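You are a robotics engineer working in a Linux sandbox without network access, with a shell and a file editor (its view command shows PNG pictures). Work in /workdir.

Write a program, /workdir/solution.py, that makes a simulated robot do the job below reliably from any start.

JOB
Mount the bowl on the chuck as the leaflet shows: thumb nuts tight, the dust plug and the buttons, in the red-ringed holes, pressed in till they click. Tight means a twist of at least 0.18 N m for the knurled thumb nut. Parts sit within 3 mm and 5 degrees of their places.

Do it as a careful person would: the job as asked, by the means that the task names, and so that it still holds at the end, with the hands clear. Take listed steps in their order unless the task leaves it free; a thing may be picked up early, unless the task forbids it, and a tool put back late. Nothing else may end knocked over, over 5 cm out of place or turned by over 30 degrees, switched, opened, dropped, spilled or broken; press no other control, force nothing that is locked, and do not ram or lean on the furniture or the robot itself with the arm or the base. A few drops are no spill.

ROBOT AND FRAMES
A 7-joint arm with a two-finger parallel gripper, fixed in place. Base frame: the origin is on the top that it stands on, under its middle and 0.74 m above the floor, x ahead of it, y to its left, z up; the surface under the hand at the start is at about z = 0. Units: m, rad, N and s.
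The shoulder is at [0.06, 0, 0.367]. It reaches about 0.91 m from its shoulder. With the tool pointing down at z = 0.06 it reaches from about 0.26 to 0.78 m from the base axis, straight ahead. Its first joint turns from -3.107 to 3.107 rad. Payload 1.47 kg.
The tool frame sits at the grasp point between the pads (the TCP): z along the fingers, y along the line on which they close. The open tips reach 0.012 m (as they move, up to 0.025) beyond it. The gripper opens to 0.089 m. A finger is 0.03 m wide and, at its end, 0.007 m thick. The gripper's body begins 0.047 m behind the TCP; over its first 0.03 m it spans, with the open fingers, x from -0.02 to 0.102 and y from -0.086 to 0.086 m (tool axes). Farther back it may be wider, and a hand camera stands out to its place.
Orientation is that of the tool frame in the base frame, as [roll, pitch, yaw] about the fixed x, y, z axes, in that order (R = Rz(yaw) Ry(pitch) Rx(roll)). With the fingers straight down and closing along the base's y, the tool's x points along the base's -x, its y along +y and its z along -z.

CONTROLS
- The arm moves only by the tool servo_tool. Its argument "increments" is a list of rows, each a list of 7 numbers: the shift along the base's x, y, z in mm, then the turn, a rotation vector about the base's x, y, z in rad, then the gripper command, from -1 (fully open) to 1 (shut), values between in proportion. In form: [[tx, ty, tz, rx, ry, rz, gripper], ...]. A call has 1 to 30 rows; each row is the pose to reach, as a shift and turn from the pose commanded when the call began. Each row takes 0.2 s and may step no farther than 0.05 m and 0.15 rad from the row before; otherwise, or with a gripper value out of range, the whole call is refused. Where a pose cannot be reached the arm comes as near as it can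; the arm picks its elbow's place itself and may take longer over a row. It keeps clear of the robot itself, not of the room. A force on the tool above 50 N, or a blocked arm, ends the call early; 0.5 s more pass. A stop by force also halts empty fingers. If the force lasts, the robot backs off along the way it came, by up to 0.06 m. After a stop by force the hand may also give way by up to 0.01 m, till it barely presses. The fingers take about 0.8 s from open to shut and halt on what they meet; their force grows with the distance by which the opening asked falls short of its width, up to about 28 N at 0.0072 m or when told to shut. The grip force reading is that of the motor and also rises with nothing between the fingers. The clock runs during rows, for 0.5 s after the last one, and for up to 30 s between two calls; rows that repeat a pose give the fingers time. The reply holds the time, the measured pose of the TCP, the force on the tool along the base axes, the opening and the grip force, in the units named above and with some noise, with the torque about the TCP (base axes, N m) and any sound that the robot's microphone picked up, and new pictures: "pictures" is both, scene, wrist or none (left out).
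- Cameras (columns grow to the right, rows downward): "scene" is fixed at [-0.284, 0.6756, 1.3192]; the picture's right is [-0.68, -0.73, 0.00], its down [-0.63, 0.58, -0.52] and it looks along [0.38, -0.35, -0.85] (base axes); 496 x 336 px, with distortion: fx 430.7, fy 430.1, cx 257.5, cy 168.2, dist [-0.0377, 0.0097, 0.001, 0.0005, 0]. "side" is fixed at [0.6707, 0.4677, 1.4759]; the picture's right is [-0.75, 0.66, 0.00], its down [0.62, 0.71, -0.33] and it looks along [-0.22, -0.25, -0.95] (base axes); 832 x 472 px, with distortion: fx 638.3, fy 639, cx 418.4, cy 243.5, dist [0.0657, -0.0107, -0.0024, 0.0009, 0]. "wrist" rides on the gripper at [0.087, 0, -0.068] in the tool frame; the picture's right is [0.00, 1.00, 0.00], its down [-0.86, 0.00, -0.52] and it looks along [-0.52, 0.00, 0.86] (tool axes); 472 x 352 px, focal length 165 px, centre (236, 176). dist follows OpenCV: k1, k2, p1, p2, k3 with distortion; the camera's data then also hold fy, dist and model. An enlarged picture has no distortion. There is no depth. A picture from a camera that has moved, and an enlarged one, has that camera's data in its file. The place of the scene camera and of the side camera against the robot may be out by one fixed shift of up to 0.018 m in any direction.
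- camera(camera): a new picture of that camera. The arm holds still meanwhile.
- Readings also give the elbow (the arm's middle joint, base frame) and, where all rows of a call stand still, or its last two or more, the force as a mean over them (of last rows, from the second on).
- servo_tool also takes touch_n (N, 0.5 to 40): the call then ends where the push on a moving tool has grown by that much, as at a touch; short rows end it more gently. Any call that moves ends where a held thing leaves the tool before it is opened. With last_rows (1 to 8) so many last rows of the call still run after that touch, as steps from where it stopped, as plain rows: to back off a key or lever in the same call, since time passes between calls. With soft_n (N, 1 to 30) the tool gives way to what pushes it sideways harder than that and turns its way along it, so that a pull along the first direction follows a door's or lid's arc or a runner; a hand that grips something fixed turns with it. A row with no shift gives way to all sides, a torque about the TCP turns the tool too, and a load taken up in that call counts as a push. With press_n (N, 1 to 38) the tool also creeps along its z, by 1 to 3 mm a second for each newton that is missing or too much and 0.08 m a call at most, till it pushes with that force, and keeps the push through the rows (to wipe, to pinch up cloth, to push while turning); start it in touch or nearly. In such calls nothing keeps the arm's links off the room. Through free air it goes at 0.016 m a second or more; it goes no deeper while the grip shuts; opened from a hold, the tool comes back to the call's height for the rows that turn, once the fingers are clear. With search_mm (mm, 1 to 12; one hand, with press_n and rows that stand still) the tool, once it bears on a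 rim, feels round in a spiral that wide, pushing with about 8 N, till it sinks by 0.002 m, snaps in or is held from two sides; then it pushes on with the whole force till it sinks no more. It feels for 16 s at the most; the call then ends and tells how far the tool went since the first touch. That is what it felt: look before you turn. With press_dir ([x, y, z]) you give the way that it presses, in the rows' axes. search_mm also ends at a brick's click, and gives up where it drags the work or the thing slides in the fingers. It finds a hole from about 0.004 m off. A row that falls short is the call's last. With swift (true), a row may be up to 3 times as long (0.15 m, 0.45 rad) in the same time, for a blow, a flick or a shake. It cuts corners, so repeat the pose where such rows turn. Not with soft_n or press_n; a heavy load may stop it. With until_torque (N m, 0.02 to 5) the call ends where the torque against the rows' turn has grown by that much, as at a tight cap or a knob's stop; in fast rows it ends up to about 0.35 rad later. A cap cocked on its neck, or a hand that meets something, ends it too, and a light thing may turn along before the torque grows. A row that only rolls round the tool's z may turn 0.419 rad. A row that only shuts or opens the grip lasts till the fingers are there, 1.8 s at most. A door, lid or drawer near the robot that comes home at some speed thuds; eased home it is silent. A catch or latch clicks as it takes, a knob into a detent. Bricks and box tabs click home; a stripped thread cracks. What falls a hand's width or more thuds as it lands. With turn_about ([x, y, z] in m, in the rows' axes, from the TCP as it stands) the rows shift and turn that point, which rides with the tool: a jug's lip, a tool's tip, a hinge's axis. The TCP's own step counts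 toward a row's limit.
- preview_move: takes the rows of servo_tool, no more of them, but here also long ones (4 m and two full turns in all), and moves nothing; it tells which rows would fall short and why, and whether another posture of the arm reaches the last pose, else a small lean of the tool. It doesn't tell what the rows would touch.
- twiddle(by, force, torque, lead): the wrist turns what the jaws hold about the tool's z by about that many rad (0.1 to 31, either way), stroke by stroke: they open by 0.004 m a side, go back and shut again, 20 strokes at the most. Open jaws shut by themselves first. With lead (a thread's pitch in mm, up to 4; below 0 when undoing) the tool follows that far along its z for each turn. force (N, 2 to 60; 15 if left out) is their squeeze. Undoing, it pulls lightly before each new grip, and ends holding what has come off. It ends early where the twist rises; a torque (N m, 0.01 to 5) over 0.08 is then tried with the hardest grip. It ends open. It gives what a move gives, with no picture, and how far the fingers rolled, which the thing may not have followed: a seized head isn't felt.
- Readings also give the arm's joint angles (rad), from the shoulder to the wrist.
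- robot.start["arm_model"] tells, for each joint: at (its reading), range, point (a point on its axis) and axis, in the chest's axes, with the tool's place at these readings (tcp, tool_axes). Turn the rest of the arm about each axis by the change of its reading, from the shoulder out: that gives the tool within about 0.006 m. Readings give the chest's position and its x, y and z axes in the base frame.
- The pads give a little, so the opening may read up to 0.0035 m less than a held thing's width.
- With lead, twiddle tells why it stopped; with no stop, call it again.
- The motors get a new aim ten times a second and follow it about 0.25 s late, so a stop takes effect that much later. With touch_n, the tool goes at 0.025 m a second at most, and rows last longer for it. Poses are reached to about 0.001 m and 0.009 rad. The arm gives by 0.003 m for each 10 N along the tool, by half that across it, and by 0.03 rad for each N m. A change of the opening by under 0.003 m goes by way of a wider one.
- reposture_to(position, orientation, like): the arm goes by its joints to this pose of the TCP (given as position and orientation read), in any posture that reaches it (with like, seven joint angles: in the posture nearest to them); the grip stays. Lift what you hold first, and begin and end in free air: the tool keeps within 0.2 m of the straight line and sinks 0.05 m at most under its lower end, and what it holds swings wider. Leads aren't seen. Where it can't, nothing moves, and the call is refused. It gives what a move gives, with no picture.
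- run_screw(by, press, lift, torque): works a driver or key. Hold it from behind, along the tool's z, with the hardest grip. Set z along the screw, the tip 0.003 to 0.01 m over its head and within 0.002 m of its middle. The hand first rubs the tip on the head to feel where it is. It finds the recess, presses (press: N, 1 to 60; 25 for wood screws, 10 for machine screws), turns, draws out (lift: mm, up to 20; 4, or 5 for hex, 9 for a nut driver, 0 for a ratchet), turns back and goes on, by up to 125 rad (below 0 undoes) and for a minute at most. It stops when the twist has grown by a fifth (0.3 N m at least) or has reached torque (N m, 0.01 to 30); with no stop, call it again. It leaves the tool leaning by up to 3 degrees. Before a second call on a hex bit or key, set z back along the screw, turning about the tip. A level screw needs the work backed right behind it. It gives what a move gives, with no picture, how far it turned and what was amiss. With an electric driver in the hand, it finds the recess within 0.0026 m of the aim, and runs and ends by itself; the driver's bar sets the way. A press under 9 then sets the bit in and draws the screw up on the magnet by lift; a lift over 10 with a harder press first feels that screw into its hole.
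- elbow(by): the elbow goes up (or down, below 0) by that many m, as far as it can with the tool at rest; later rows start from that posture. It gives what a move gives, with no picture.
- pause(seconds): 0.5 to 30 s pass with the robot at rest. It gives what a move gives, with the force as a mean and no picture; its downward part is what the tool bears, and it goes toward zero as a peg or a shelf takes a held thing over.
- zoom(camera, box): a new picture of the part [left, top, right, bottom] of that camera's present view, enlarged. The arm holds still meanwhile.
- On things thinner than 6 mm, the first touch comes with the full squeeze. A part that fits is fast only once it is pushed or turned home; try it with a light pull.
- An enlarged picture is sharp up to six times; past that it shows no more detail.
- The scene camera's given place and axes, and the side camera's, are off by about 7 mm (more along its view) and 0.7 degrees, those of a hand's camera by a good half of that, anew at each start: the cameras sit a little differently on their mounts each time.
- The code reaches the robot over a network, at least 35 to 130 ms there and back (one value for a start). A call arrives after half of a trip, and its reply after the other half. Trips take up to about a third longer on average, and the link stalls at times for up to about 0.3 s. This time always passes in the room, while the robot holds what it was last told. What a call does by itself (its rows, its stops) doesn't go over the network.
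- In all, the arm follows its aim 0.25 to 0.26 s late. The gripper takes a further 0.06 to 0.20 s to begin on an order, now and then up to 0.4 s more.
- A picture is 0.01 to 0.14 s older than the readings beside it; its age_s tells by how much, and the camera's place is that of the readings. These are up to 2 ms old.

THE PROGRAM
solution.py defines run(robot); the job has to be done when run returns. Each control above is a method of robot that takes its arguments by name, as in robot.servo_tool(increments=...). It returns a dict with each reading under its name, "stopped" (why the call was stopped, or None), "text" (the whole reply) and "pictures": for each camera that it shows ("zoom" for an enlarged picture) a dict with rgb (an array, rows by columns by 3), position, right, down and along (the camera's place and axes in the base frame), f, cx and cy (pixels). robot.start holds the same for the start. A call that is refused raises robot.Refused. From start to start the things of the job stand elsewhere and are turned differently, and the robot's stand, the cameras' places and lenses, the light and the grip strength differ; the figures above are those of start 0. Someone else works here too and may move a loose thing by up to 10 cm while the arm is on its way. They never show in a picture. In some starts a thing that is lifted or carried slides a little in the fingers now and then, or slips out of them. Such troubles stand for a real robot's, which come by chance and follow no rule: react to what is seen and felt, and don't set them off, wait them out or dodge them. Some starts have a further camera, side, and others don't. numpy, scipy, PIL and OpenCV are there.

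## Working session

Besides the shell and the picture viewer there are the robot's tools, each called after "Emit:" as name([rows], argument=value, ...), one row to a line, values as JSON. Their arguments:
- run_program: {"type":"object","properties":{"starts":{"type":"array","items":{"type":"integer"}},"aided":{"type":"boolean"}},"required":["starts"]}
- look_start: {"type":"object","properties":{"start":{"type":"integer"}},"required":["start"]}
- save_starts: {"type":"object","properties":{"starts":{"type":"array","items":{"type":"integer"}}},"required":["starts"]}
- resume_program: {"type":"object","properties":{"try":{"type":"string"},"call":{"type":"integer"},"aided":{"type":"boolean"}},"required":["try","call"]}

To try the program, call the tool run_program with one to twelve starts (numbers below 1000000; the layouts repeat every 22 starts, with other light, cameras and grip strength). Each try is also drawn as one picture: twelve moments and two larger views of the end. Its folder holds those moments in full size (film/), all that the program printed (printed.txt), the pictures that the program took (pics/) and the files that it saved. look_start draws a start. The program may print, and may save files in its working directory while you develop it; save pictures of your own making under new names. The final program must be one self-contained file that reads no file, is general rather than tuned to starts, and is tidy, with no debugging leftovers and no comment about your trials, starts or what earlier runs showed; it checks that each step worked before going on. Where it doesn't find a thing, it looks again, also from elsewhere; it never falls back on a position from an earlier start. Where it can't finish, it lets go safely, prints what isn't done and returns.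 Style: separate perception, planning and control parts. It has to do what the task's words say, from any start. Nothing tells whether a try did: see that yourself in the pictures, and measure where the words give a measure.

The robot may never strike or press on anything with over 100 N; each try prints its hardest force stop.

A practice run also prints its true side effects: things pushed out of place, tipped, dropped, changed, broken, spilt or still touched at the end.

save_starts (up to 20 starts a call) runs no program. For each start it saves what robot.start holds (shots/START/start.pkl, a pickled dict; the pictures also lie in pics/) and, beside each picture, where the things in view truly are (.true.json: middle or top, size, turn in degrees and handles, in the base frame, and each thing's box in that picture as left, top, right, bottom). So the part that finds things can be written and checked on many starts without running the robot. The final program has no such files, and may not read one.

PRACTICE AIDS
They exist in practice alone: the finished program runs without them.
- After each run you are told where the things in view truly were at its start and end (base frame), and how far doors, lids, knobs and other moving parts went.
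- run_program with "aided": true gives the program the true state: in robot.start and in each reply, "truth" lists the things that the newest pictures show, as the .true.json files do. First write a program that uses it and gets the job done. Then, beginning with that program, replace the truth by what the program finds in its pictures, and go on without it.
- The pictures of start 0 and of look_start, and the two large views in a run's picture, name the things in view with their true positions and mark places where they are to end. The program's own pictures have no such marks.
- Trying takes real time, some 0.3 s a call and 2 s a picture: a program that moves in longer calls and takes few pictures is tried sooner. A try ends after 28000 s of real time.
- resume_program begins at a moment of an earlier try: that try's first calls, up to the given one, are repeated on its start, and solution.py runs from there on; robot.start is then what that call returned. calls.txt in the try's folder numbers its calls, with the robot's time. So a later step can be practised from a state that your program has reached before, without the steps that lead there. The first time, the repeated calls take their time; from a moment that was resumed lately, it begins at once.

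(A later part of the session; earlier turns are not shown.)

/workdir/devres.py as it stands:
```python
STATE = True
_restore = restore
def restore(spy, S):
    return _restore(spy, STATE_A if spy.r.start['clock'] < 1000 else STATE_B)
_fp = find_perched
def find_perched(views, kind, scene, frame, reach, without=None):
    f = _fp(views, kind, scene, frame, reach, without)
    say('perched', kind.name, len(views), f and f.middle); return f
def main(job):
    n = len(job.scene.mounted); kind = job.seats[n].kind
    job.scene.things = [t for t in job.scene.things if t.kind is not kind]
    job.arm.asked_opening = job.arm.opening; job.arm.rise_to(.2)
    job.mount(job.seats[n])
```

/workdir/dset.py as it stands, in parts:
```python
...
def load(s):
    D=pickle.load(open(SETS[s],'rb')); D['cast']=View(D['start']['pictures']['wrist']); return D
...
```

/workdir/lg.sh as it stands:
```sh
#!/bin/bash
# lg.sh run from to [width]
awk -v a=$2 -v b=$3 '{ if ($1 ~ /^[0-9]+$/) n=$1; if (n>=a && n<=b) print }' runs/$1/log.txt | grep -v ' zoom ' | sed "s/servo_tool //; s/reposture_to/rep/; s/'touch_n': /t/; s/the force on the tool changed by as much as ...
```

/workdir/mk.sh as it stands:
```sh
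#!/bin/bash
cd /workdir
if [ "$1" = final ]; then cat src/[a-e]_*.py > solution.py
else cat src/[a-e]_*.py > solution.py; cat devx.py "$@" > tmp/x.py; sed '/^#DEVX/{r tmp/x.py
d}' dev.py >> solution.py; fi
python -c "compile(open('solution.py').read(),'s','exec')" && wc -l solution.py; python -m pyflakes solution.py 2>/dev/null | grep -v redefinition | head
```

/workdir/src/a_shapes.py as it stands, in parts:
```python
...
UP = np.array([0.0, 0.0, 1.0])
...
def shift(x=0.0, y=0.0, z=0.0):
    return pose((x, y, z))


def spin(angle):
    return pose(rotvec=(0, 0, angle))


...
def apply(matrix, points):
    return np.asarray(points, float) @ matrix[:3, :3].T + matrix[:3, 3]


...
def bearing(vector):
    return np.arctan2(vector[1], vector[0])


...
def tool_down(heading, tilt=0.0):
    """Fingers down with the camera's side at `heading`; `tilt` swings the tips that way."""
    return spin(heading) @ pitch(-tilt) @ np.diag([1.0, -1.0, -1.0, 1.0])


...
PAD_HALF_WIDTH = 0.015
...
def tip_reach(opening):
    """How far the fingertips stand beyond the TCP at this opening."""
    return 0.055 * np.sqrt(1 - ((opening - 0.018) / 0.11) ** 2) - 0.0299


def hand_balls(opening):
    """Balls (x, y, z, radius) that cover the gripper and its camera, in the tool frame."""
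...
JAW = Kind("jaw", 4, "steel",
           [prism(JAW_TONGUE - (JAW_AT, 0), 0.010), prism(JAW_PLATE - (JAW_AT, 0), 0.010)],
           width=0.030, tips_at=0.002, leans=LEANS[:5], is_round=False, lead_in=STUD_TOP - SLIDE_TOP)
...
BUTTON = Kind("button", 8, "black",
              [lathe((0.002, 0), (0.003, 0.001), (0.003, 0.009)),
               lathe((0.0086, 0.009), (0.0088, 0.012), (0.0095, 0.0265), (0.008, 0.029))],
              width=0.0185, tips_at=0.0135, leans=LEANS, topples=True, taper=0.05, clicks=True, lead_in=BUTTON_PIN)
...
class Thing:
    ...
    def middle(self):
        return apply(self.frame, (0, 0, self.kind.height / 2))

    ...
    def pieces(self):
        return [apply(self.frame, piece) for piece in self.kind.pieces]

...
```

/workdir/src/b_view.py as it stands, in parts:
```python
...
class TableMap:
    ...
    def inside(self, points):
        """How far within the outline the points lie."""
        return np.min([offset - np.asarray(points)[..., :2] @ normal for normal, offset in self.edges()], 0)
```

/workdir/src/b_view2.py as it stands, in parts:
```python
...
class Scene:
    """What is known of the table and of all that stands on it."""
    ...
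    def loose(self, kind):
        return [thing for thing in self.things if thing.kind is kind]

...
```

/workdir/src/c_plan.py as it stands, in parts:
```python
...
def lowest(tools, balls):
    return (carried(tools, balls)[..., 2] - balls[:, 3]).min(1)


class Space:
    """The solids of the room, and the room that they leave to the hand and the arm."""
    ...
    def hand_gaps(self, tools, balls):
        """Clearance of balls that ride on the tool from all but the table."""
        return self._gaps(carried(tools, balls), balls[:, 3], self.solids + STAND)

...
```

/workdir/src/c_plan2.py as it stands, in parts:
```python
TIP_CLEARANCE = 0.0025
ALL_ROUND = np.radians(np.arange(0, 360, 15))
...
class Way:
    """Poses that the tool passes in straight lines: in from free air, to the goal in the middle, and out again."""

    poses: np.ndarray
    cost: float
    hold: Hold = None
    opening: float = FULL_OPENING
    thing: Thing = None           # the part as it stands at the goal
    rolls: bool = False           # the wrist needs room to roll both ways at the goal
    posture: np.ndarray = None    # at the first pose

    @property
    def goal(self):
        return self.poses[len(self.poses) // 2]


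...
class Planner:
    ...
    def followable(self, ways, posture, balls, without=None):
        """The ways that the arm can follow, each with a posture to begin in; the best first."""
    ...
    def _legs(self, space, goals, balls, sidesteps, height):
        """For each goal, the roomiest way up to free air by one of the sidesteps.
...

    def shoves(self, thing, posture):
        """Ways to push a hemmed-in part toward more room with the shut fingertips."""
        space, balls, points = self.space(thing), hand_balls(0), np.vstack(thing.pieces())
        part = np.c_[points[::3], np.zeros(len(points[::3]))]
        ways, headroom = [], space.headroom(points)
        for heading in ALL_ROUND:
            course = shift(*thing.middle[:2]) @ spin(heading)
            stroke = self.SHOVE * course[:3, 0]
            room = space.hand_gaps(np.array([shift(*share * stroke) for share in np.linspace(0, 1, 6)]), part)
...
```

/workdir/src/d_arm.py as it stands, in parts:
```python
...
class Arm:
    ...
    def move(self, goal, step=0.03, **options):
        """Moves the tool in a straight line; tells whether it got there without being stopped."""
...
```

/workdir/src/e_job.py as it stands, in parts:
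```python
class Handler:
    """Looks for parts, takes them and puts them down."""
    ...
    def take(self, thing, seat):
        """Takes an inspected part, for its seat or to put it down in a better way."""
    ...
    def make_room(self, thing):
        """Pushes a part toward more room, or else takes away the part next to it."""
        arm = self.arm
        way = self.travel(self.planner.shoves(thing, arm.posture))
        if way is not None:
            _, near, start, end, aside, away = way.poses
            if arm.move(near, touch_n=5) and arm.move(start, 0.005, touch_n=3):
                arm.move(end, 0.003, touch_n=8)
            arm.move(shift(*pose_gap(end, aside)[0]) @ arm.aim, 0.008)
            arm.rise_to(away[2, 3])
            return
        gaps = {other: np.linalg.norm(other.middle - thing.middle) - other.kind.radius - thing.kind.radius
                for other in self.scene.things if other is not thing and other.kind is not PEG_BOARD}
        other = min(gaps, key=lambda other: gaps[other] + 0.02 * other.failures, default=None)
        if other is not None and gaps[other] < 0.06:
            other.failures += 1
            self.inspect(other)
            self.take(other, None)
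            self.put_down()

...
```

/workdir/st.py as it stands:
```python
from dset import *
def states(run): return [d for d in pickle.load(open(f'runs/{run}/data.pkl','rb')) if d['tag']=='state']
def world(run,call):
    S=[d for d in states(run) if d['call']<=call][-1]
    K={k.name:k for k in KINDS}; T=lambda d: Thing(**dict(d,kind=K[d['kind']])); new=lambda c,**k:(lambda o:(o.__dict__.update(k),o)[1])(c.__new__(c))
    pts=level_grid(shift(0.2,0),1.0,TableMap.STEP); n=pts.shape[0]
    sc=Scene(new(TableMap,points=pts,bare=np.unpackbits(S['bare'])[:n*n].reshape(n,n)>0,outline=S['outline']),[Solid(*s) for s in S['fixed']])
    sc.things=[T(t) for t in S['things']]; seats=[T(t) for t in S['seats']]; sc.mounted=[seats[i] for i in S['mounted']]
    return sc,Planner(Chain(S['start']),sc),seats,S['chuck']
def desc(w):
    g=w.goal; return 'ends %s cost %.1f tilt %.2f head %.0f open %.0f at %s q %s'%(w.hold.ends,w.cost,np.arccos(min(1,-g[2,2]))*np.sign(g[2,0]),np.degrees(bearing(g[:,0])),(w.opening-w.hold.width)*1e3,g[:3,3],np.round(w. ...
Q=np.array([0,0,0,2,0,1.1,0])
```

Emit:
resume_program(try="043_start117", call=612, aided=true)

```text
start 117: the program ran to its end; ended at 1847 s after 156 calls; force stops 0; side effects: none; picture: runs/048_start117/film.png
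truly, at the start (base frame, m): bowl jaw middle [0.178, 0.312, 0.005], turned 28.0 degrees; bowl jaw middle [0.158, 0.497, 0.005], turned 158.0 degrees; bowl jaw middle [0.365, 0.357, 0.005], turned -1.0 degrees; bowl jaw middle [0.456, 0.553, 0.005], turned -98.0 degrees; upturned cherry bowl middle [0.564, -0.326, 0.035], turned -117.0 degrees; red dust plug middle [0.216, -0.064, 0.013], turned 153.0 degrees; knurled thumb nut middle [0.451, 0.174, 0.009], turned 9.0 degrees; rubber button middle [0.396, -0.277, 0.015], turned 81.0 degrees; knurled thumb nut middle [0.465, -0.07, 0.009], turned 25.0 degrees; rubber button middle [0.435, -0.183, 0.015], turned -145.0 degrees; rubber button middle [0.213, -0.008, 0.015], turned -137.0 degrees; knurled thumb nut middle [0.387, 0.226, 0.009], turned -91.0 degrees; rubber button middle [0.137, -0.233, 0.015], turned -48.0 degrees; rubber button middle [0.36, -0.113, 0.015], turned 164.0 degrees; knurled thumb nut middle [0.548, 0.015, 0.009], turned 83.0 degrees; rubber button middle [0.351, -0.267, 0.015], turned 71.0 degrees
truly, at the end (base frame, m): bowl jaw middle [0.399, 0.07, 0.093], turned -89.0 degrees; bowl jaw middle [0.261, 0.069, 0.093], turned 91.0 degrees; bowl jaw middle [0.33, 0.139, 0.093], turned 0.0 degrees; bowl jaw middle [0.33, 0.001, 0.093], turned -180.0 degrees; upturned cherry bowl middle [0.564, -0.326, 0.035], turned -117.0 degrees; red dust plug middle [0.33, 0.07, 0.088], turned -96.0 degrees; knurled thumb nut middle [0.33, 0.024, 0.107], turned 93.0 degrees; rubber button middle [0.499, 0.073, 0.009], turned -63.0 degrees; knurled thumb nut middle [0.33, 0.116, 0.107], turned -156.0 degrees; rubber button middle [0.248, 0.035, 0.104], turned 28.0 degrees; rubber button middle [0.12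, -0.441, 0.015], turned -69.0 degrees; knurled thumb nut middle [0.376, 0.07, 0.107], turned 176.0 degrees; rubber button middle [0.138, -0.363, 0.009], turned 147.0 degrees; rubber button middle [0.413, 0.037, 0.104], turned -166.0 degrees; knurled thumb nut middle [0.284, 0.07, 0.107], turned -91.0 degrees; rubber button middle [0.364, 0.152, 0.104], turned 146.0 degrees
[61] setback: the fingers could not get round the button button lying [0.4957 0.0709]
[88] setback: the button is not in the fingers button lying [ 0.4416 -0.0796]
[155] done
calls 156 real 232s cpu 22s
```

```bash
cd /workdir; ./lg.sh 047_start113 50 112 | cut -c1-140 | grep -v "rep \[" ; echo; grep -n "^==\|^!!\|insert\|top excess" runs/048_start117/log.txt | cut -c1-120
```

```text
   posture differs [0.8  0.01 0.2  2.56 0.08 1.02 0.11]
   measured upright 0.81 head 75 true tilt 0 err [-0.4  0.   0. ]
== take jaw upright [0.1416 0.175 ]
   no way
!! setback: the jaw cannot be reached jaw upright [0.1416 0.175 ]
55 473s (2,[0.0,0.0,13.5],-1.0) -> [0.1937,0.2337,0.1295] F [-0.4,-0.5,-0.6] w 88.5 g0  
== make_room 
56 476s (2,[0.0,0.0,0.0],1.0) -> [0.1938,0.2338,0.1294] F [-0.04,0.12,0.17] w 0.1 g17  
   shove [0.1158 0.2579 0.0294] [0.1358 0.2233 0.0294] cost 3.0
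60 484s (2,[0.0,-0.0,-57.5],1.0,{t5}) -> [0.1157,0.2576,0.0691] F [-0.1,-0.2,-0.3] w 0.1 g17  
61 486s (9,[0.0,0.0,-40.0],1.0,{t3}) -> [0.1159,0.258,0.0289] F [-0.2,0.2,0.8] w 0.1 g18  
62 490s (14,[20.0,-34.6,0.0],1.0,{t8}) -> [0.1364,0.2233,0.0298] F [0.4,0.3,0.3] w 0.1 g17  
63 492s (8,[40.7,23.5,37.3],1.0) -> [0.1772,0.2476,0.0666] F [1.1,-0.2,-0.5] w 0.1 g16  
64 494s (7,[0.0,0.0,60.3],1.0) -> [0.1761,0.2461,0.1266] F [0.0,0.3,0.8] w 0.1 g17  
67 499s (1,[0.0,0.0,0.0],-1.0) -> [0.2853,0.1445,0.1817] F [-0.02,-0.18,-0.06] w 89.0 g0  
== inspect jaw upright [0.1416 0.175 ]
   posture differs [0.74 0.02 0.26 2.55 0.07 1.03 0.11]
   measured upright 0.82 head 82 true tilt 0 err [-0.9 -0.8  0. ]
== take jaw upright [0.1491 0.1582]
   no way
!! setback: the jaw cannot be reached jaw upright [0.1491 0.1582]
77 509s (2,[0.0,0.0,13.8],-1.0) -> [0.1954,0.2347,0.1299] F [0.1,0.0,0.0] w 89.0 g0  
== make_room 
78 511s (2,[0.0,0.0,0.0],1.0) -> [0.1955,0.2348,0.1296] F [0.03,-0.04,-0.06] w 0.0 g17  
   shove [0.1252 0.2378 0.0294] [0.1452 0.2031 0.0294] cost 4.2
83 520s (3,[0.0,0.0,-60.2],1.0,{t5}) -> [0.1661,0.2606,0.0663] F [0.4,0.4,0.5] w 0.0 g17  
84 523s (13,[-40.7,-23.5,-37.3],1.0,{t3}) -> [0.125,0.2378,0.0291] F [0.1,0.0,-0.4] w 0.0 g17  
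85 527s (14,[20.0,-34.6,0.0],1.0,{t8}) -> [0.1455,0.2036,0.0295] F [-0.5,1.2,-0.4] w 0.0 g17  
86 529s (8,[40.7,23.5,37.3],1.0) -> [0.1859,0.2266,0.0662] F [0.4,0.1,0.0] w 0.0 g17  
87 531s (7,[0.0,0.0,60.7],1.0) -> [0.1856,0.2266,0.1274] F [0.5,-0.1,0.3] w 0.0 g17  
89 535s (1,[0.0,0.0,0.0],-1.0) -> [0.2123,0.1125,0.1761] F [-0.06,-0.21,0.08] w 88.6 g0  
== inspect jaw upright [0.1491 0.1582]
   measured upright 0.85 head 88 true tilt 0 err [ 0.9 -0.3  0. ]
== take jaw upright [0.1589 0.1397]
   no way
!! setback: the jaw cannot be reached jaw upright [0.1589 0.1397]
== make_room 
   no way
== inspect jaw upright [0.1589 0.1397]
   measured upright 0.87 head 88 true tilt 0 err [ 0.3 -0.1  0. ]
== take jaw upright [0.1583 0.1399]
   no way
!! setback: the jaw cannot be reached jaw upright [0.1583 0.1399]
== make_room 
   no way
== inspect jaw upright [0.1583 0.1399]
   measured upright 0.87 head 88 true tilt 0 err [ 0.4 -0.2  0. ]
== take jaw upright [0.1584 0.1398]
   no way
!! setback: the jaw cannot be reached jaw upright [0.1584 0.1398]
== make_room 
   no way

2:== mount button
3:== search button
53:== inspect button upright [0.496  0.0725]
63:== take button lying [0.4957 0.0709]
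72:!! setback: the fingers could not get round the button button lying [0.4957 0.0709]
77:== inspect button upright [ 0.443  -0.0756]
85:== take button lying [ 0.4416 -0.0796]
99:== put_down upright
104:!! setback: the button is not in the fingers button lying [ 0.4416 -0.0796]
105:== search button
111:== inspect button upright [ 0.5121 -0.0861]
120:== take button lying [ 0.5155 -0.0857]
131:== put_down upright
143:== inspect button upright [ 0.5 -0.1]
155:== take button upright [ 0.4985 -0.0985]
166:== fit button upright [0.2482 0.035 ]
172:   insert button True calls 3 off [-0.3 -0.4 -0.1]
182:   top excess 0.1 button 32
183:!! done
```

View /workdir/runs/048_start117/film.png

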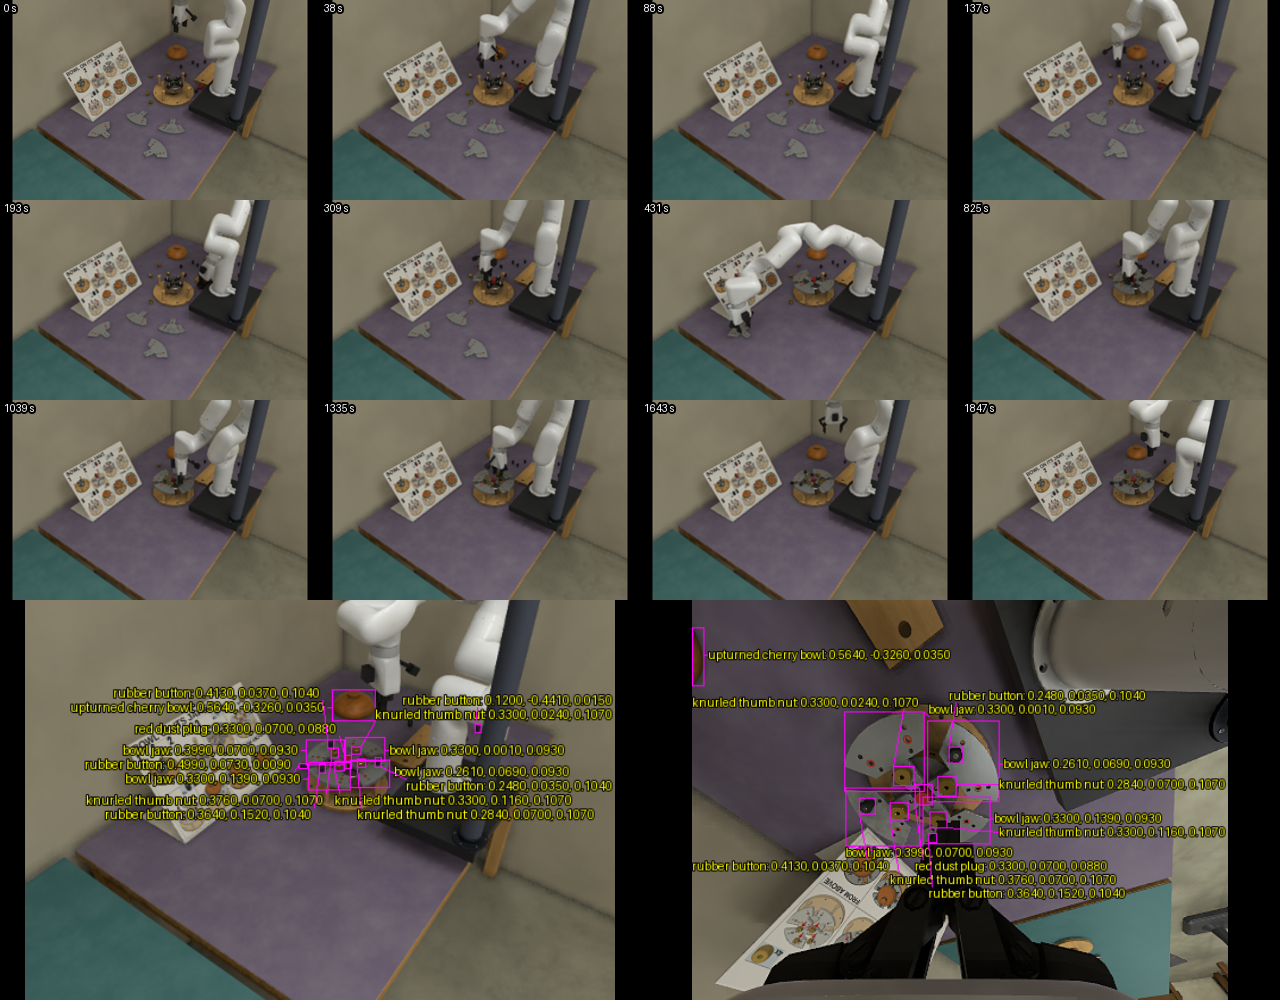

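```bash
cd /workdir && cat t55.py; sed -n 58,92p src/c_plan2.py
```

```text
from st import *
sc,pl,seats,C=world('035_start3',145); seat=[s for s in seats if s not in sc.mounted][0]
j=sc.loose(JAW)[0]; sc.things=[j]+[t for t in sc.things if t.kind is not JAW]
rng=np.random.default_rng(1); res=[]; t0=time.time()
while len(res)<int(sys.argv[1]):
    p=rng.uniform((-.12,.16),(.2,.29)); j.spot=shift(*p)@spin(rng.uniform(-np.pi,np.pi)); P=np.vstack(j.pieces())
    if np.linalg.norm(p)<.21 or min(s.distance(P).min() for s in sc.fixed+STAND[1:2])<.005 or sc.table.inside(P).min()<0: continue
    start=j.spot.copy(); out=''
    for n in range(5):
        w=pl.take(j,seat,Q)
        if w: out+='T%.0f'%w[0].cost; break
        s=pl.shoves(j,Q)
        if not s: out+='X'; break
        d=(s[0].poses[3]-s[0].poses[2])[:3,3]; j.spot=shift(*d*.8)@j.spot; out+='s'
    res.append(out)
    if 'T' not in out: print(p.round(3),round(np.degrees(bearing(start[:,0]))),out,j.spot[:2,3].round(3))
print(collections.Counter(r.split('T')[0]+'T'*('T' in r) for r in res),'%.0fs'%(time.time()-t0))
    sites = [(TONGUE_SITE, 0), (TONGUE_SITE @ spin(np.pi), 1.5)] if kind is JAW else [(shift(), 0)]
    return [Hold(kind, site @ holding_pose(kind, kind.width, lean, [0]), kind.width, cost + 2 * abs(lean))
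            for site, cost in sites for lean in kind.leans]


def holds_to_turn(kind, stance):
    """Holds with which a fallen part can be put down a quarter turn nearer to upright."""
    if stance == "upright":
        return []
    ends, steep, flat = ("upright", [1, 0], [-1, 0]) if stance == "lying" else ("lying", [2, 1], [2, -1])
    return [Hold(kind, holding_pose(kind, kind.width, tilt + rest * np.pi / 2, rests), kind.width, cost, ends)
            for tilt in (-0.4, -0.47) for rests, rest, cost in ((steep, steep[0], 0), (flat, flat[1], 1.5))]


def holds_to_move(kind, stance):
    """Holds with which a part can be put elsewhere on the table as it stands."""
    if kind is JAW:
        grips = [(site, kind.width, cost + 4) for site, cost in ((TONGUE_SITE, 0), (TONGUE_SITE @ spin(np.pi), 0.5))]
        grips += [(site, WING_WIDTH, 5) for site in WING_SITES]
        return [Hold(kind, site @ holding_pose(kind, width, tilt, [0]), width, cost + 6 * tilt ** 2, stance)
                for site, width, cost in grips for tilt in (*JAW.leans, 0.5, -0.5, 0.7, -0.7, 0.9)
                if width == kind.width or abs(tilt) < 0.6]
    holds = []
    for rest in {"upright": [0], "lying": [1, -1], "inverted": [2]}[stance]:
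        for tilt in TILTS:
            tool = holding_pose(kind, kind.width, tilt + rest * np.pi / 2, [rest])
            offsets = (0, 0.008, -0.008) if abs(tilt) < 0.4 else (0, -0.005 * np.sign(tilt))
            holds += [Hold(kind, tool @ shift(off * np.cos(tilt), 0, off * np.sin(tilt)), kind.width,
                           4 + abs(tilt) + 60 * abs(off), stance) for off in (offsets if kind.topples else [0])]
    if stance == "lying":
        middle = apply(kind.rest(stance), (0, 0, kind.height / 2))
        endwise = shift(middle[0], 0, tip_reach(kind.height) + TIP_CLEARANCE) @ tool_down(np.pi / 2)
        holds.append(Hold(kind, np.linalg.inv(kind.rest(stance)) @ endwise, kind.height, 6, stance))
    return holds
```

```bash
cd /workdir && cp -r src src_bak6 && python - <<'EOF'
p='src/c_plan2.py'; s=open(p).read()
a=s.index('    def shoves(self, thing, posture):')
s=s[:a]+'''    def _strokes(self, thing, course):
        """Where the shut fingertips may begin to move a part along the course's x: behind it, or on a jaw's top."""
        behind = apply(np.linalg.inv(course), np.vstack(thing.pieces()))[:, 0].min() - 0.013
        touches = [(apply(course, (behind, aside, TIP_CLEARANCE)), (-np.pi / 2, np.pi / 2), 40 * abs(aside), False)
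                   for aside in (0, -0.007, 0.007, -0.013, 0.013)]
        touches += [(apply(thing.frame, (0.025, y, JAW.height + 0.001)), ALL_ROUND[::3], 0.5 + 10 * abs(y), True)
                    for y in (0, -0.04, 0.04) if thing.kind is JAW]
        for point, turns, cost, drags in touches:
            for turn, tilt in itertools.product(turns, (0, 0.3, 0.6, 0.9)):
                tool = tool_down(bearing(course[:, 0]) + turn, tilt)
                tips = apply(tool, (0, 0, tip_reach(0))) - PAD_HALF_WIDTH * np.sin(tilt) * UP
                start = shift(*point - tips) @ tool
                yield Way(np.array([start, shift(*(self.SHOVE + 0.005) * course[:3, 0]) @ start]), cost + 0.5 * tilt,
                          opening=0.0, drags=drags)

    def shoves(self, thing, posture):
        """Ways to move a hemmed-in part toward more room with the shut fingertips."""
        space, balls, points = self.space(thing), hand_balls(0), np.vstack(thing.pieces())
        part = np.c_[points[::3], np.zeros(len(points[::3]))]
        ways, headroom = [], space.headroom(points)
        for heading in ALL_ROUND:
            course = shift(*thing.middle[:2]) @ spin(heading)
            stroke = self.SHOVE * course[:3, 0]
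            room = space.hand_gaps(np.array([shift(*share * stroke) for share in np.linspace(0, 1, 6)]), part)
            gain = space.headroom(points + stroke) - headroom
            if (room.min() > min(room[0], 0.001) - 0.001 and gain > -0.002
                    and self.scene.table.inside(thing.middle + stroke) > 0.04):
                ways += [replace(way, cost=way.cost + 100 * (Space.FAR - room[-1]) - 150 * gain)
                         for way in self._strokes(thing, course)]
        strokes = np.array([np.linspace(*way.poses, 6) for way in ways]).reshape(-1, 4, 4)
        ways = [way for way, gaps in zip(ways, space.hand_gaps(strokes, balls).reshape(-1, 6)) if gaps.min() > 0.0015]
        if not ways:
            return []
        ways = sorted(ways, key=lambda way: way.cost)[:400]
        ends = np.array([way.poses for way in ways]).reshape(-1, 4, 4)
        legs, _, tightest, costs = self._legs(space, ends, balls, [0.04 * UP, -0.06 * ends[:, :3, 2]], self.HOVER)
        return self.followable([
            replace(way, poses=np.concatenate([inward[::-1], away]), cost=way.cost + 0.3 * cost.sum())
            for way, (inward, away), gaps, cost in zip(
                ways, legs.reshape(-1, 2, 3, 4, 4), tightest.reshape(-1, 2), costs.reshape(-1, 2))
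            if gaps.min() > 0.001], posture, balls, thing)
'''
s=s.replace('''    posture: np.ndarray = None    # at the first pose
''','''    drags: bool = False           # the fingertips press on the part's top and take it along
    posture: np.ndarray = None    # at the first pose
''')
open(p,'w').write(s)
p='src/e_job.py'; s=open(p).read()
s=s.replace('''        """Pushes a part toward more room, or else takes away the part next to it."""''','''        """Pushes or draws a part toward more room, or else takes away the part next to it."""''')
s=s.replace('''            if arm.move(near, touch_n=5) and arm.move(start, 0.005, touch_n=3):
                arm.move(end, 0.003, touch_n=8)
''','''            if arm.move(near, touch_n=5) and arm.move(start, 0.005, touch_n=3):
                arm.move(end, 0.003, **dict(press_n=6, press_dir=[0, 0, -1]) if way.drags else dict(touch_n=8))
''')
open(p,'w').write(s)
EOF
awk 'length>120' src/*.py
cat > t63.py <<'EOF'
from st import *
sc,pl,seats,C=world('044_start113',163); seat=seats[4]; j=sc.loose(JAW)[0]; sc.things=[j]+[t for t in sc.things if t.kind is not JAW]
for tilt in (0,.3,.6,.9):
    tool=tool_down(0,tilt); print(tilt,lowest(tool[None],hand_balls(0))[0],(apply(tool,(0,0,tip_reach(0)))-PAD_HALF_WIDTH*np.sin(tilt)*UP)[2])
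for x,y,h in ((.1416,.175,75),(.149,.158,82),(.1585,.14,88)):
    j.spot=shift(x,y)@spin(np.radians(h))
    for n in range(6):
        t0=time.time(); w=pl.take(j,seat,Q)
        if w: print('  take',desc(w[0])); break
        s=pl.shoves(j,Q)
        if not s: print('  X'); break
        d=(s[0].poses[3]-s[0].poses[2])[:3,3]; print(' ',j.spot[:2,3],'drags' if s[0].drags else 'push',d,'cost %.1f tilt %.1f %.1fs'%(s[0].cost,np.arccos(-s[0].poses[2][2,2]),time.time()-t0)); j.spot=shift(*d*.8)@j.spot
EOF
python t63.py
```

```text
0 -0.024358639865002144 -0.024358639865002144
0.3 -0.027703500588426265 -0.02770350058842626
0.6 -0.028573690112270473 -0.028573690112270476
0.9 -0.026891476998012774 -0.026891476998012774
  [0.1416 0.175 ] drags [0.0104 0.0386 0.    ] cost -0.6 tilt 0.6 2.5s
  [0.1499 0.2059] drags [0.0283 0.0283 0.    ] cost -0.8 tilt 0.3 3.1s
  take ends upright cost 5.8 tilt 0.00 head 165 open 16 at [0.2099 0.2408 0.0227] q [ 1.  -0.1 -0.   2.9  0.   0.3 -1.9]
  [0.149 0.158] drags [0.02   0.0346 0.    ] cost -0.1 tilt 0.9 1.7s
  [0.165  0.1857] drags [0.02   0.0346 0.    ] cost -0.7 tilt 0.3 2.0s
  take ends upright cost 7.7 tilt 0.50 head 172 open 16 at [0.1574 0.2385 0.0274] q [ 0.3  0.   0.6  2.7  0.6  0.8 -2.7]
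  [0.1585 0.14  ] drags [0.   0.04 0.  ] cost 2.0 tilt 0.9 1.3s
  [0.1585 0.172 ] drags [0.02   0.0346 0.    ] cost -0.5 tilt 0.3 2.6s
  take ends upright cost 8.9 tilt 0.50 head 178 open 16 at [0.1484 0.2221 0.0274] q [ 0.2 -0.   0.6  2.8  0.6  0.8 -2.7]
```

```bash
cd /workdir && cat >> devres.py <<'EOF'
_note = Scene.note
def note(self, view):
    _note(self, view)
    for t in self.loose(BUTTON):
        if np.linalg.norm(t.spot[:2, 3] - (.267, -.355)) > .05 and not t.moves and t.blur != 0.002 and not CUR.get('fetched'): t.failures = 20
Scene.note = note
_pd = Handler.put_down
def put_down(self):
    t = _pd(self); CUR['fetched'] = True; return t
Handler.put_down = put_down
EOF
./mk.sh tmp/sa.py tmp/sb.py devres.py
```

```text
2326 solution.py
```

Emit:
resume_program(try="043_start113", call=248, aided=true)

```text
start 113: the program ran to its end; ended at 635 s after 147 calls; force stops 0; side effects: none; picture: runs/049_start113/film.png
truly, at the start (base frame, m): bowl jaw middle [0.124, 0.265, 0.005], turned -33.0 degrees; bowl jaw middle [0.157, 0.489, 0.005], turned -171.0 degrees; bowl jaw middle [0.395, 0.338, 0.005], turned 30.0 degrees; bowl jaw middle [0.462, 0.566, 0.005], turned 128.0 degrees; upturned cherry bowl middle [0.535, -0.318, 0.035], turned -5.0 degrees; red dust plug middle [0.402, -0.126, 0.02], turned 25.0 degrees; knurled thumb nut middle [0.349, -0.272, 0.009], turned 42.0 degrees; rubber button middle [0.334, -0.357, 0.015], turned -179.0 degrees; rubber button middle [0.123, -0.207, 0.015], turned 110.0 degrees; knurled thumb nut middle [0.536, -0.013, 0.009], turned -108.0 degrees; rubber button middle [0.294, -0.417, 0.015], turned 134.0 degrees; rubber button middle [0.493, -0.145, 0.015], turned 124.0 degrees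; knurled thumb nut middle [0.411, -0.268, 0.009], turned -133.0 degrees; rubber button middle [0.072, -0.336, 0.015], turned 165.0 degrees; rubber button middle [0.486, 0.06, 0.015], turned 127.0 degrees; knurled thumb nut middle [0.614, -0.157, 0.009], turned 139.0 degrees
truly, at the end (base frame, m): bowl jaw middle [0.329, 0.001, 0.093], turned 179.0 degrees; bowl jaw middle [0.33, 0.139, 0.093], turned 0.0 degrees; bowl jaw middle [0.399, 0.069, 0.093], turned -91.0 degrees; bowl jaw middle [0.261, 0.07, 0.093], turned 90.0 degrees; upturned cherry bowl middle [0.535, -0.318, 0.035], turned -5.0 degrees; red dust plug middle [0.33, 0.07, 0.088], turned 85.0 degrees; knurled thumb nut middle [0.349, -0.272, 0.009], turned 42.0 degrees; rubber button middle [0.334, -0.357, 0.015], turned -179.0 degrees; rubber button middle [0.123, -0.207, 0.015], turned 110.0 degrees; knurled thumb nut middle [0.536, -0.013, 0.009], turned -108.0 degrees; rubber button middle [0.294, -0.417, 0.015], turned 134.0 degrees; rubber button middle [0.493, -0.145, 0.015], turned 124.0 degrees; knurled thumb nut middle [0.411, -0.268, 0.009], turned -133.0 degrees; rubber button middle [0.072, -0.336, 0.015], turned 165.0 degrees; rubber button middle [0.486, 0.06, 0.015], turned 127.0 degrees; knurled thumb nut middle [0.614, -0.157, 0.009], turned 139.0 degrees
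[54] setback: the jaw cannot be reached jaw upright [0.1411 0.1748]
[75] setback: the jaw cannot be reached jaw upright [0.1623 0.1978]
[142] done
calls 143 real 289s cpu 29s
```

Emit:
resume_program(try="043_start117", call=612, aided=true)

```text
start 117: the program ran to its end; ended at 1878 s after 173 calls; force stops 0; side effects: none; picture: runs/050_start117/film.png
truly, at the start (base frame, m): bowl jaw middle [0.178, 0.312, 0.005], turned 28.0 degrees; bowl jaw middle [0.158, 0.497, 0.005], turned 158.0 degrees; bowl jaw middle [0.365, 0.357, 0.005], turned -1.0 degrees; bowl jaw middle [0.456, 0.553, 0.005], turned -98.0 degrees; upturned cherry bowl middle [0.564, -0.326, 0.035], turned -117.0 degrees; red dust plug middle [0.216, -0.064, 0.013], turned 153.0 degrees; knurled thumb nut middle [0.451, 0.174, 0.009], turned 9.0 degrees; rubber button middle [0.396, -0.277, 0.015], turned 81.0 degrees; knurled thumb nut middle [0.465, -0.07, 0.009], turned 25.0 degrees; rubber button middle [0.435, -0.183, 0.015], turned -145.0 degrees; rubber button middle [0.213, -0.008, 0.015], turned -137.0 degrees; knurled thumb nut middle [0.387, 0.226, 0.009], turned -91.0 degrees; rubber button middle [0.137, -0.233, 0.015], turned -48.0 degrees; rubber button middle [0.36, -0.113, 0.015], turned 164.0 degrees; knurled thumb nut middle [0.548, 0.015, 0.009], turned 83.0 degrees; rubber button middle [0.351, -0.267, 0.015], turned 71.0 degrees
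truly, at the end (base frame, m): bowl jaw middle [0.399, 0.07, 0.093], turned -89.0 degrees; bowl jaw middle [0.261, 0.069, 0.093], turned 91.0 degrees; bowl jaw middle [0.33, 0.139, 0.093], turned 0.0 degrees; bowl jaw middle [0.33, 0.001, 0.093], turned -180.0 degrees; upturned cherry bowl middle [0.564, -0.326, 0.035], turned -117.0 degrees; red dust plug middle [0.33, 0.07, 0.088], turned -96.0 degrees; knurled thumb nut middle [0.33, 0.024, 0.107], turned 93.0 degrees; rubber button middle [0.065, -0.313, 0.015], turned 77.0 degrees; rubber button middle [0.248, 0.035, 0.104], turned -59.0 degrees; knurled thumb nut middle [0.33, 0.116, 0.107], turned -156.0 degrees; rubber button middle [0.445, -0.077, 0.009], turned 35.0 degrees; rubber button middle [0.12, -0.441, 0.015], turned -69.0 degrees; knurled thumb nut middle [0.376, 0.07, 0.107], turned 176.0 degrees; rubber button middle [0.138, -0.363, 0.009], turned 147.0 degrees; rubber button middle [0.413, 0.037, 0.104], turned -166.0 degrees; knurled thumb nut middle [0.284, 0.07, 0.107], turned -91.0 degrees
[61] setback: the fingers could not get round the button button lying [0.4957 0.0707]
[80] setback: the fingers could not get round the button button lying [0.4952 0.071 ]
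[172] done
calls 173 real 256s cpu 28s
```

```bash
cd /workdir; ./lg.sh 049_start113 54 100 | cut -c1-150 | grep -v "rep \[" | head -40; (time python t55.py 40) 2>&1 | tail -8
```

```text
   measured upright 0.81 head 75 true tilt 0 err [-0.9 -0.2  0. ]
== take jaw upright [0.1411 0.1748]
   no way
!! setback: the jaw cannot be reached jaw upright [0.1411 0.1748]
55 474s (2,[0.0,0.0,13.7],-1.0) -> [0.193,0.2355,0.1297] F [-0.6,0.1,0.9] w 88.5 g0  
== make_room 
56 478s (2,[0.0,0.0,0.0],1.0) -> [0.1929,0.2356,0.1295] F [-0.13,0.13,-0.25] w 0.0 g17  
   shove [0.1548 0.1989 0.0387] [0.1831 0.2272 0.0387] cost -0.5
60 485s (2,[0.0,0.0,-31.7],1.0,{t5}) -> [0.1722,0.1987,0.0958] F [0.5,-0.5,0.2] w 0.0 g17  
61 488s (12,[-17.7,0.0,-57.3],1.0,{t3}) -> [0.1549,0.1993,0.0385] F [-0.5,-0.3,-0.3] w 0.0 g17  
62 491s (14,[28.3,28.3,0.0],1.0,{'press_n': 6,'press_dir': [0,0,-1]}) -> [0.1836,0.2272,0.0377] F [-1.4,-0.4,4.3] w 0.0 g15  
63 493s (6,[0.0,0.0,40.0],1.0) -> [0.1821,0.2266,0.0762] F [0.4,0.3,-0.3] w 0.0 g18  
64 495s (6,[0.0,0.0,51.5],1.0) -> [0.1831,0.2277,0.1277] F [0.7,0.2,-0.2] w 0.0 g17  
66 498s (1,[0.0,0.0,0.0],-1.0) -> [0.2842,0.1441,0.1821] F [0.11,0.02,0.0] w 88.7 g0  
== inspect jaw upright [0.1411 0.1748]
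   posture differs [0.72 0.01 0.28 2.55 0.08 1.02 0.11]
   measured upright 0.89 head 73 true tilt 0 err [-0.7 -0.2  0. ]
== take jaw upright [0.1623 0.1978]
   no way
!! setback: the jaw cannot be reached jaw upright [0.1623 0.1978]
76 509s (2,[0.0,0.0,13.2],-1.0) -> [0.1956,0.2349,0.1296] F [0.1,0.8,0.0] w 88.7 g0  
== make_room 
77 513s (2,[0.0,0.0,0.0],1.0) -> [0.1956,0.2349,0.1293] F [0.14,0.12,-0.1] w 0.0 g17  
   shove [0.1767 0.2236 0.0387] [0.1967 0.2582 0.0387] cost -1.1
81 521s (2,[0.0,0.0,-49.0],1.0,{t5}) -> [0.1764,0.2227,0.0784] F [0.3,0.5,-0.2] w 0.0 g17  
82 523s (8,[0.0,0.0,-40.0],1.0,{t3}) -> [0.1767,0.2236,0.0384] F [-0.3,0.6,1.0] w 0.0 g17  
83 526s (14,[20.0,34.6,0.0],1.0,{'press_n': 6,'press_dir': [0,0,-1]}) -> [0.1969,0.2577,0.0377] F [-1.5,-2.4,7.5] w 0.0 g15  
84 528s (5,[0.0,0.0,40.0],1.0) -> [0.197,0.2577,0.0755] F [0.7,-0.2,-0.9] w 0.0 g17  
85 530s (6,[0.0,0.0,52.2],1.0) -> [0.1962,0.2579,0.128] F [0.6,-0.1,0.4] w 0.0 g17  
87 533s (1,[0.0,0.0,0.0],-1.0) -> [0.239,0.2141,0.2214] F [-0.12,0.07,-0.18] w 88.9 g0  
== inspect jaw upright [0.1623 0.1978]
   measured upright 0.91 head 72 true tilt 0 err [-0.2 -0.4  0. ]
== take jaw upright [0.1798 0.2266]
95 543s (1,[0.0,0.0,0.0],-0.73) -> [0.1873,0.2748,0.1165] F [-0.07,-0.05,0.33] w 76.7 g0  
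   way: ends upright cost 5.6 tilt 0.00 open 16 goal [0.2178 0.2372 0.0227]
100 550s (2,[0.0,0.0,-53.8],-0.73,{t5}) -> [0.2167,0.2375,0.0625] F [0.3,0.1,0.0] w 76.7 g0  
Counter({'T': 40}) 24s

real	0m24.564s
user	0m24.295s
sys	0m0.289s
```

```bash
cd /workdir && grep -n "^==\|^!!\|insert\|top excess\|measured" runs/050_start117/log.txt | cut -c1-120; ./lg.sh 050_start117 45 84 | cut -c1-170 | grep -v "rep \["; python - <<'EOF'
from st import *
D=pickle.load(open('runs/050_start117/data.pkl','rb'))
for d in D:
    if d['tag']=='measure': print(d['recs'][0]['call'],[(t['centre'],t['tilt']) for t in d['recs'][0]['truth'] if 'button' in t['name']])
EOF
```

```text
2:== mount button
3:== search button
53:== inspect button upright [0.4961 0.0724]
62:   measured lying 0.81 head -150 true tilt 87 err [ 0.7  0.  -0.1]
63:== take button lying [0.4957 0.0707]
72:!! setback: the fingers could not get round the button button lying [0.4957 0.0707]
77:== inspect button lying [0.4957 0.0707]
84:   measured lying 0.80 head -151 true tilt 87 err [ 0.2  0.2 -0.1]
85:== take button lying [0.4952 0.071 ]
95:!! setback: the fingers could not get round the button button lying [0.4952 0.071 ]
100:== inspect button lying [0.4952 0.071 ]
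107:   measured lying 0.81 head -150 true tilt 87 err [ 0.4 -0.  -0.1]
108:== take button lying [0.4954 0.0707]
119:== put_down lying
129:== inspect button lying [0.42 0.28]
138:   measured lying 0.81 head -60 true tilt 87 err [ 0.9  0.3 -0.1]
139:== take button lying [0.4222 0.2813]
149:== put_down upright
161:== inspect button upright [0.38 0.32]
172:   measured upright 0.76 head 0 true tilt 0 err [ 0.6 -0.7 -0.5]
173:== take button upright [0.3796 0.3193]
184:== fit button upright [0.2482 0.035 ]
190:   insert button True calls 3 off [-0.   0.6 -0. ]
200:   top excess 0.1 button 32
201:!! done
== inspect button upright [0.4961 0.0724]
   measured lying 0.81 head -150 true tilt 87 err [ 0.7  0.  -0.1]
== take button lying [0.4957 0.0707]
54 1690s (1,[0.0,0.0,0.0],0.22) -> [0.4946,0.0724,0.102] F [-0.12,0.16,-0.04] w 34.8 g0  
   way: ends lying cost 4.9 tilt -0.05 open 16 goal [0.5034 0.0752 0.0268]
58 1694s (2,[0.0,0.0,-58.4],0.22,{t5}) -> [0.5052,0.0776,0.0638] F [-0.2,-0.3,-0.2] w 34.0 g0  
59 1697s (9,[0.0,0.0,-40.0],0.22,{t4}) -> [0.5049,0.075,0.0357] F [0.7,-0.5,0.3] w 34.4 g0 row 8: the force on the tool changed by as much as was asked; th 
60 1698s (4,[-1.5,0.2,31.1],0.22) -> [0.502,0.0758,0.068] F [-0.7,0.4,1.5] w 34.4 g0  
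61 1699s (2,[0.0,0.0,58.4],0.22) -> [0.5021,0.0768,0.128] F [-0.4,-0.1,0.6] w 34.4 g0  
!! setback: the fingers could not get round the button button lying [0.4957 0.0707]
62 1700s (1,[0.0,0.0,2.0],0.22) -> [0.5014,0.0774,0.1291] F [0.0,0.0,-0.4] w 34.4 g0  
64 1704s (1,[0.0,0.0,0.0],-1.0) -> [0.5044,-0.0076,0.2214] F [0.15,-0.04,0.04] w 88.8 g0  
== inspect button lying [0.4957 0.0707]
   measured lying 0.80 head -151 true tilt 87 err [ 0.2  0.2 -0.1]
== take button lying [0.4952 0.071 ]
72 1713s (1,[0.0,0.0,0.0],0.22) -> [0.4809,0.1047,0.1668] F [0.08,0.04,-0.06] w 34.5 g0  
   way: ends lying cost 5.8 tilt 0.55 open 16 goal [0.4982 0.0726 0.0312]
77 1723s (2,[0.0,0.0,-57.5],0.22,{t5}) -> [0.4996,0.0724,0.071] F [0.6,-0.3,0.0] w 34.5 g0  
78 1726s (9,[0.0,0.0,-40.0],0.22,{t4}) -> [0.4988,0.0723,0.0319] F [0.2,-0.5,-0.2] w 34.5 g0 row 9: the force on the tool changed by as much as was asked; th 
79 1727s (4,[-0.6,0.3,39.3],0.22) -> [0.4977,0.0749,0.0715] F [0.4,-0.7,-0.2] w 34.5 g0  
80 1728s (2,[0.0,0.0,57.5],0.22) -> [0.4956,0.0749,0.1291] F [0.2,-0.1,-0.1] w 34.5 g0  
!! setback: the fingers could not get round the button button lying [0.4952 0.071 ]
81 1729s (1,[0.0,0.0,0.9],0.22) -> [0.4971,0.0758,0.1301] F [-0.2,-0.6,0.3] w 34.5 g0  
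83 1732s (1,[0.0,0.0,0.0],-1.0) -> [0.5589,0.117,0.2218] F [0.01,-0.04,0.23] w 88.6 g0  
== inspect button lying [0.4952 0.071 ]
49 [([0.065, -0.313, 0.015], 0), ([0.499, 0.073, 0.009], 87), ([0.445, -0.077, 0.009], 87), ([0.12, -0.441, 0.015], 0), ([0.138, -0.363, 0.009], 87), ([0.413, 0.037, 0.104], 0)]
68 [([0.065, -0.313, 0.015], 0), ([0.499, 0.073, 0.009], 87), ([0.445, -0.077, 0.009], 87), ([0.12, -0.441, 0.015], 0), ([0.138, -0.363, 0.009], 87), ([0.413, 0.037, 0.104], 0)]
87 [([0.065, -0.313, 0.015], 0), ([0.499, 0.073, 0.009], 87), ([0.445, -0.077, 0.009], 87), ([0.12, -0.441, 0.015], 0), ([0.138, -0.363, 0.009], 87), ([0.413, 0.037, 0.104], 0)]
114 [([0.065, -0.313, 0.015], 0), ([0.419, 0.285, 0.009], 87), ([0.445, -0.077, 0.009], 87), ([0.12, -0.441, 0.015], 0), ([0.138, -0.363, 0.009], 87), ([0.413, 0.037, 0.104], 0)]
144 [([0.065, -0.313, 0.015], 0), ([0.379, 0.32, 0.015], 0), ([0.445, -0.077, 0.009], 87), ([0.12, -0.441, 0.015], 0), ([0.138, -0.363, 0.009], 87), ([0.413, 0.037, 0.104], 0)]
```

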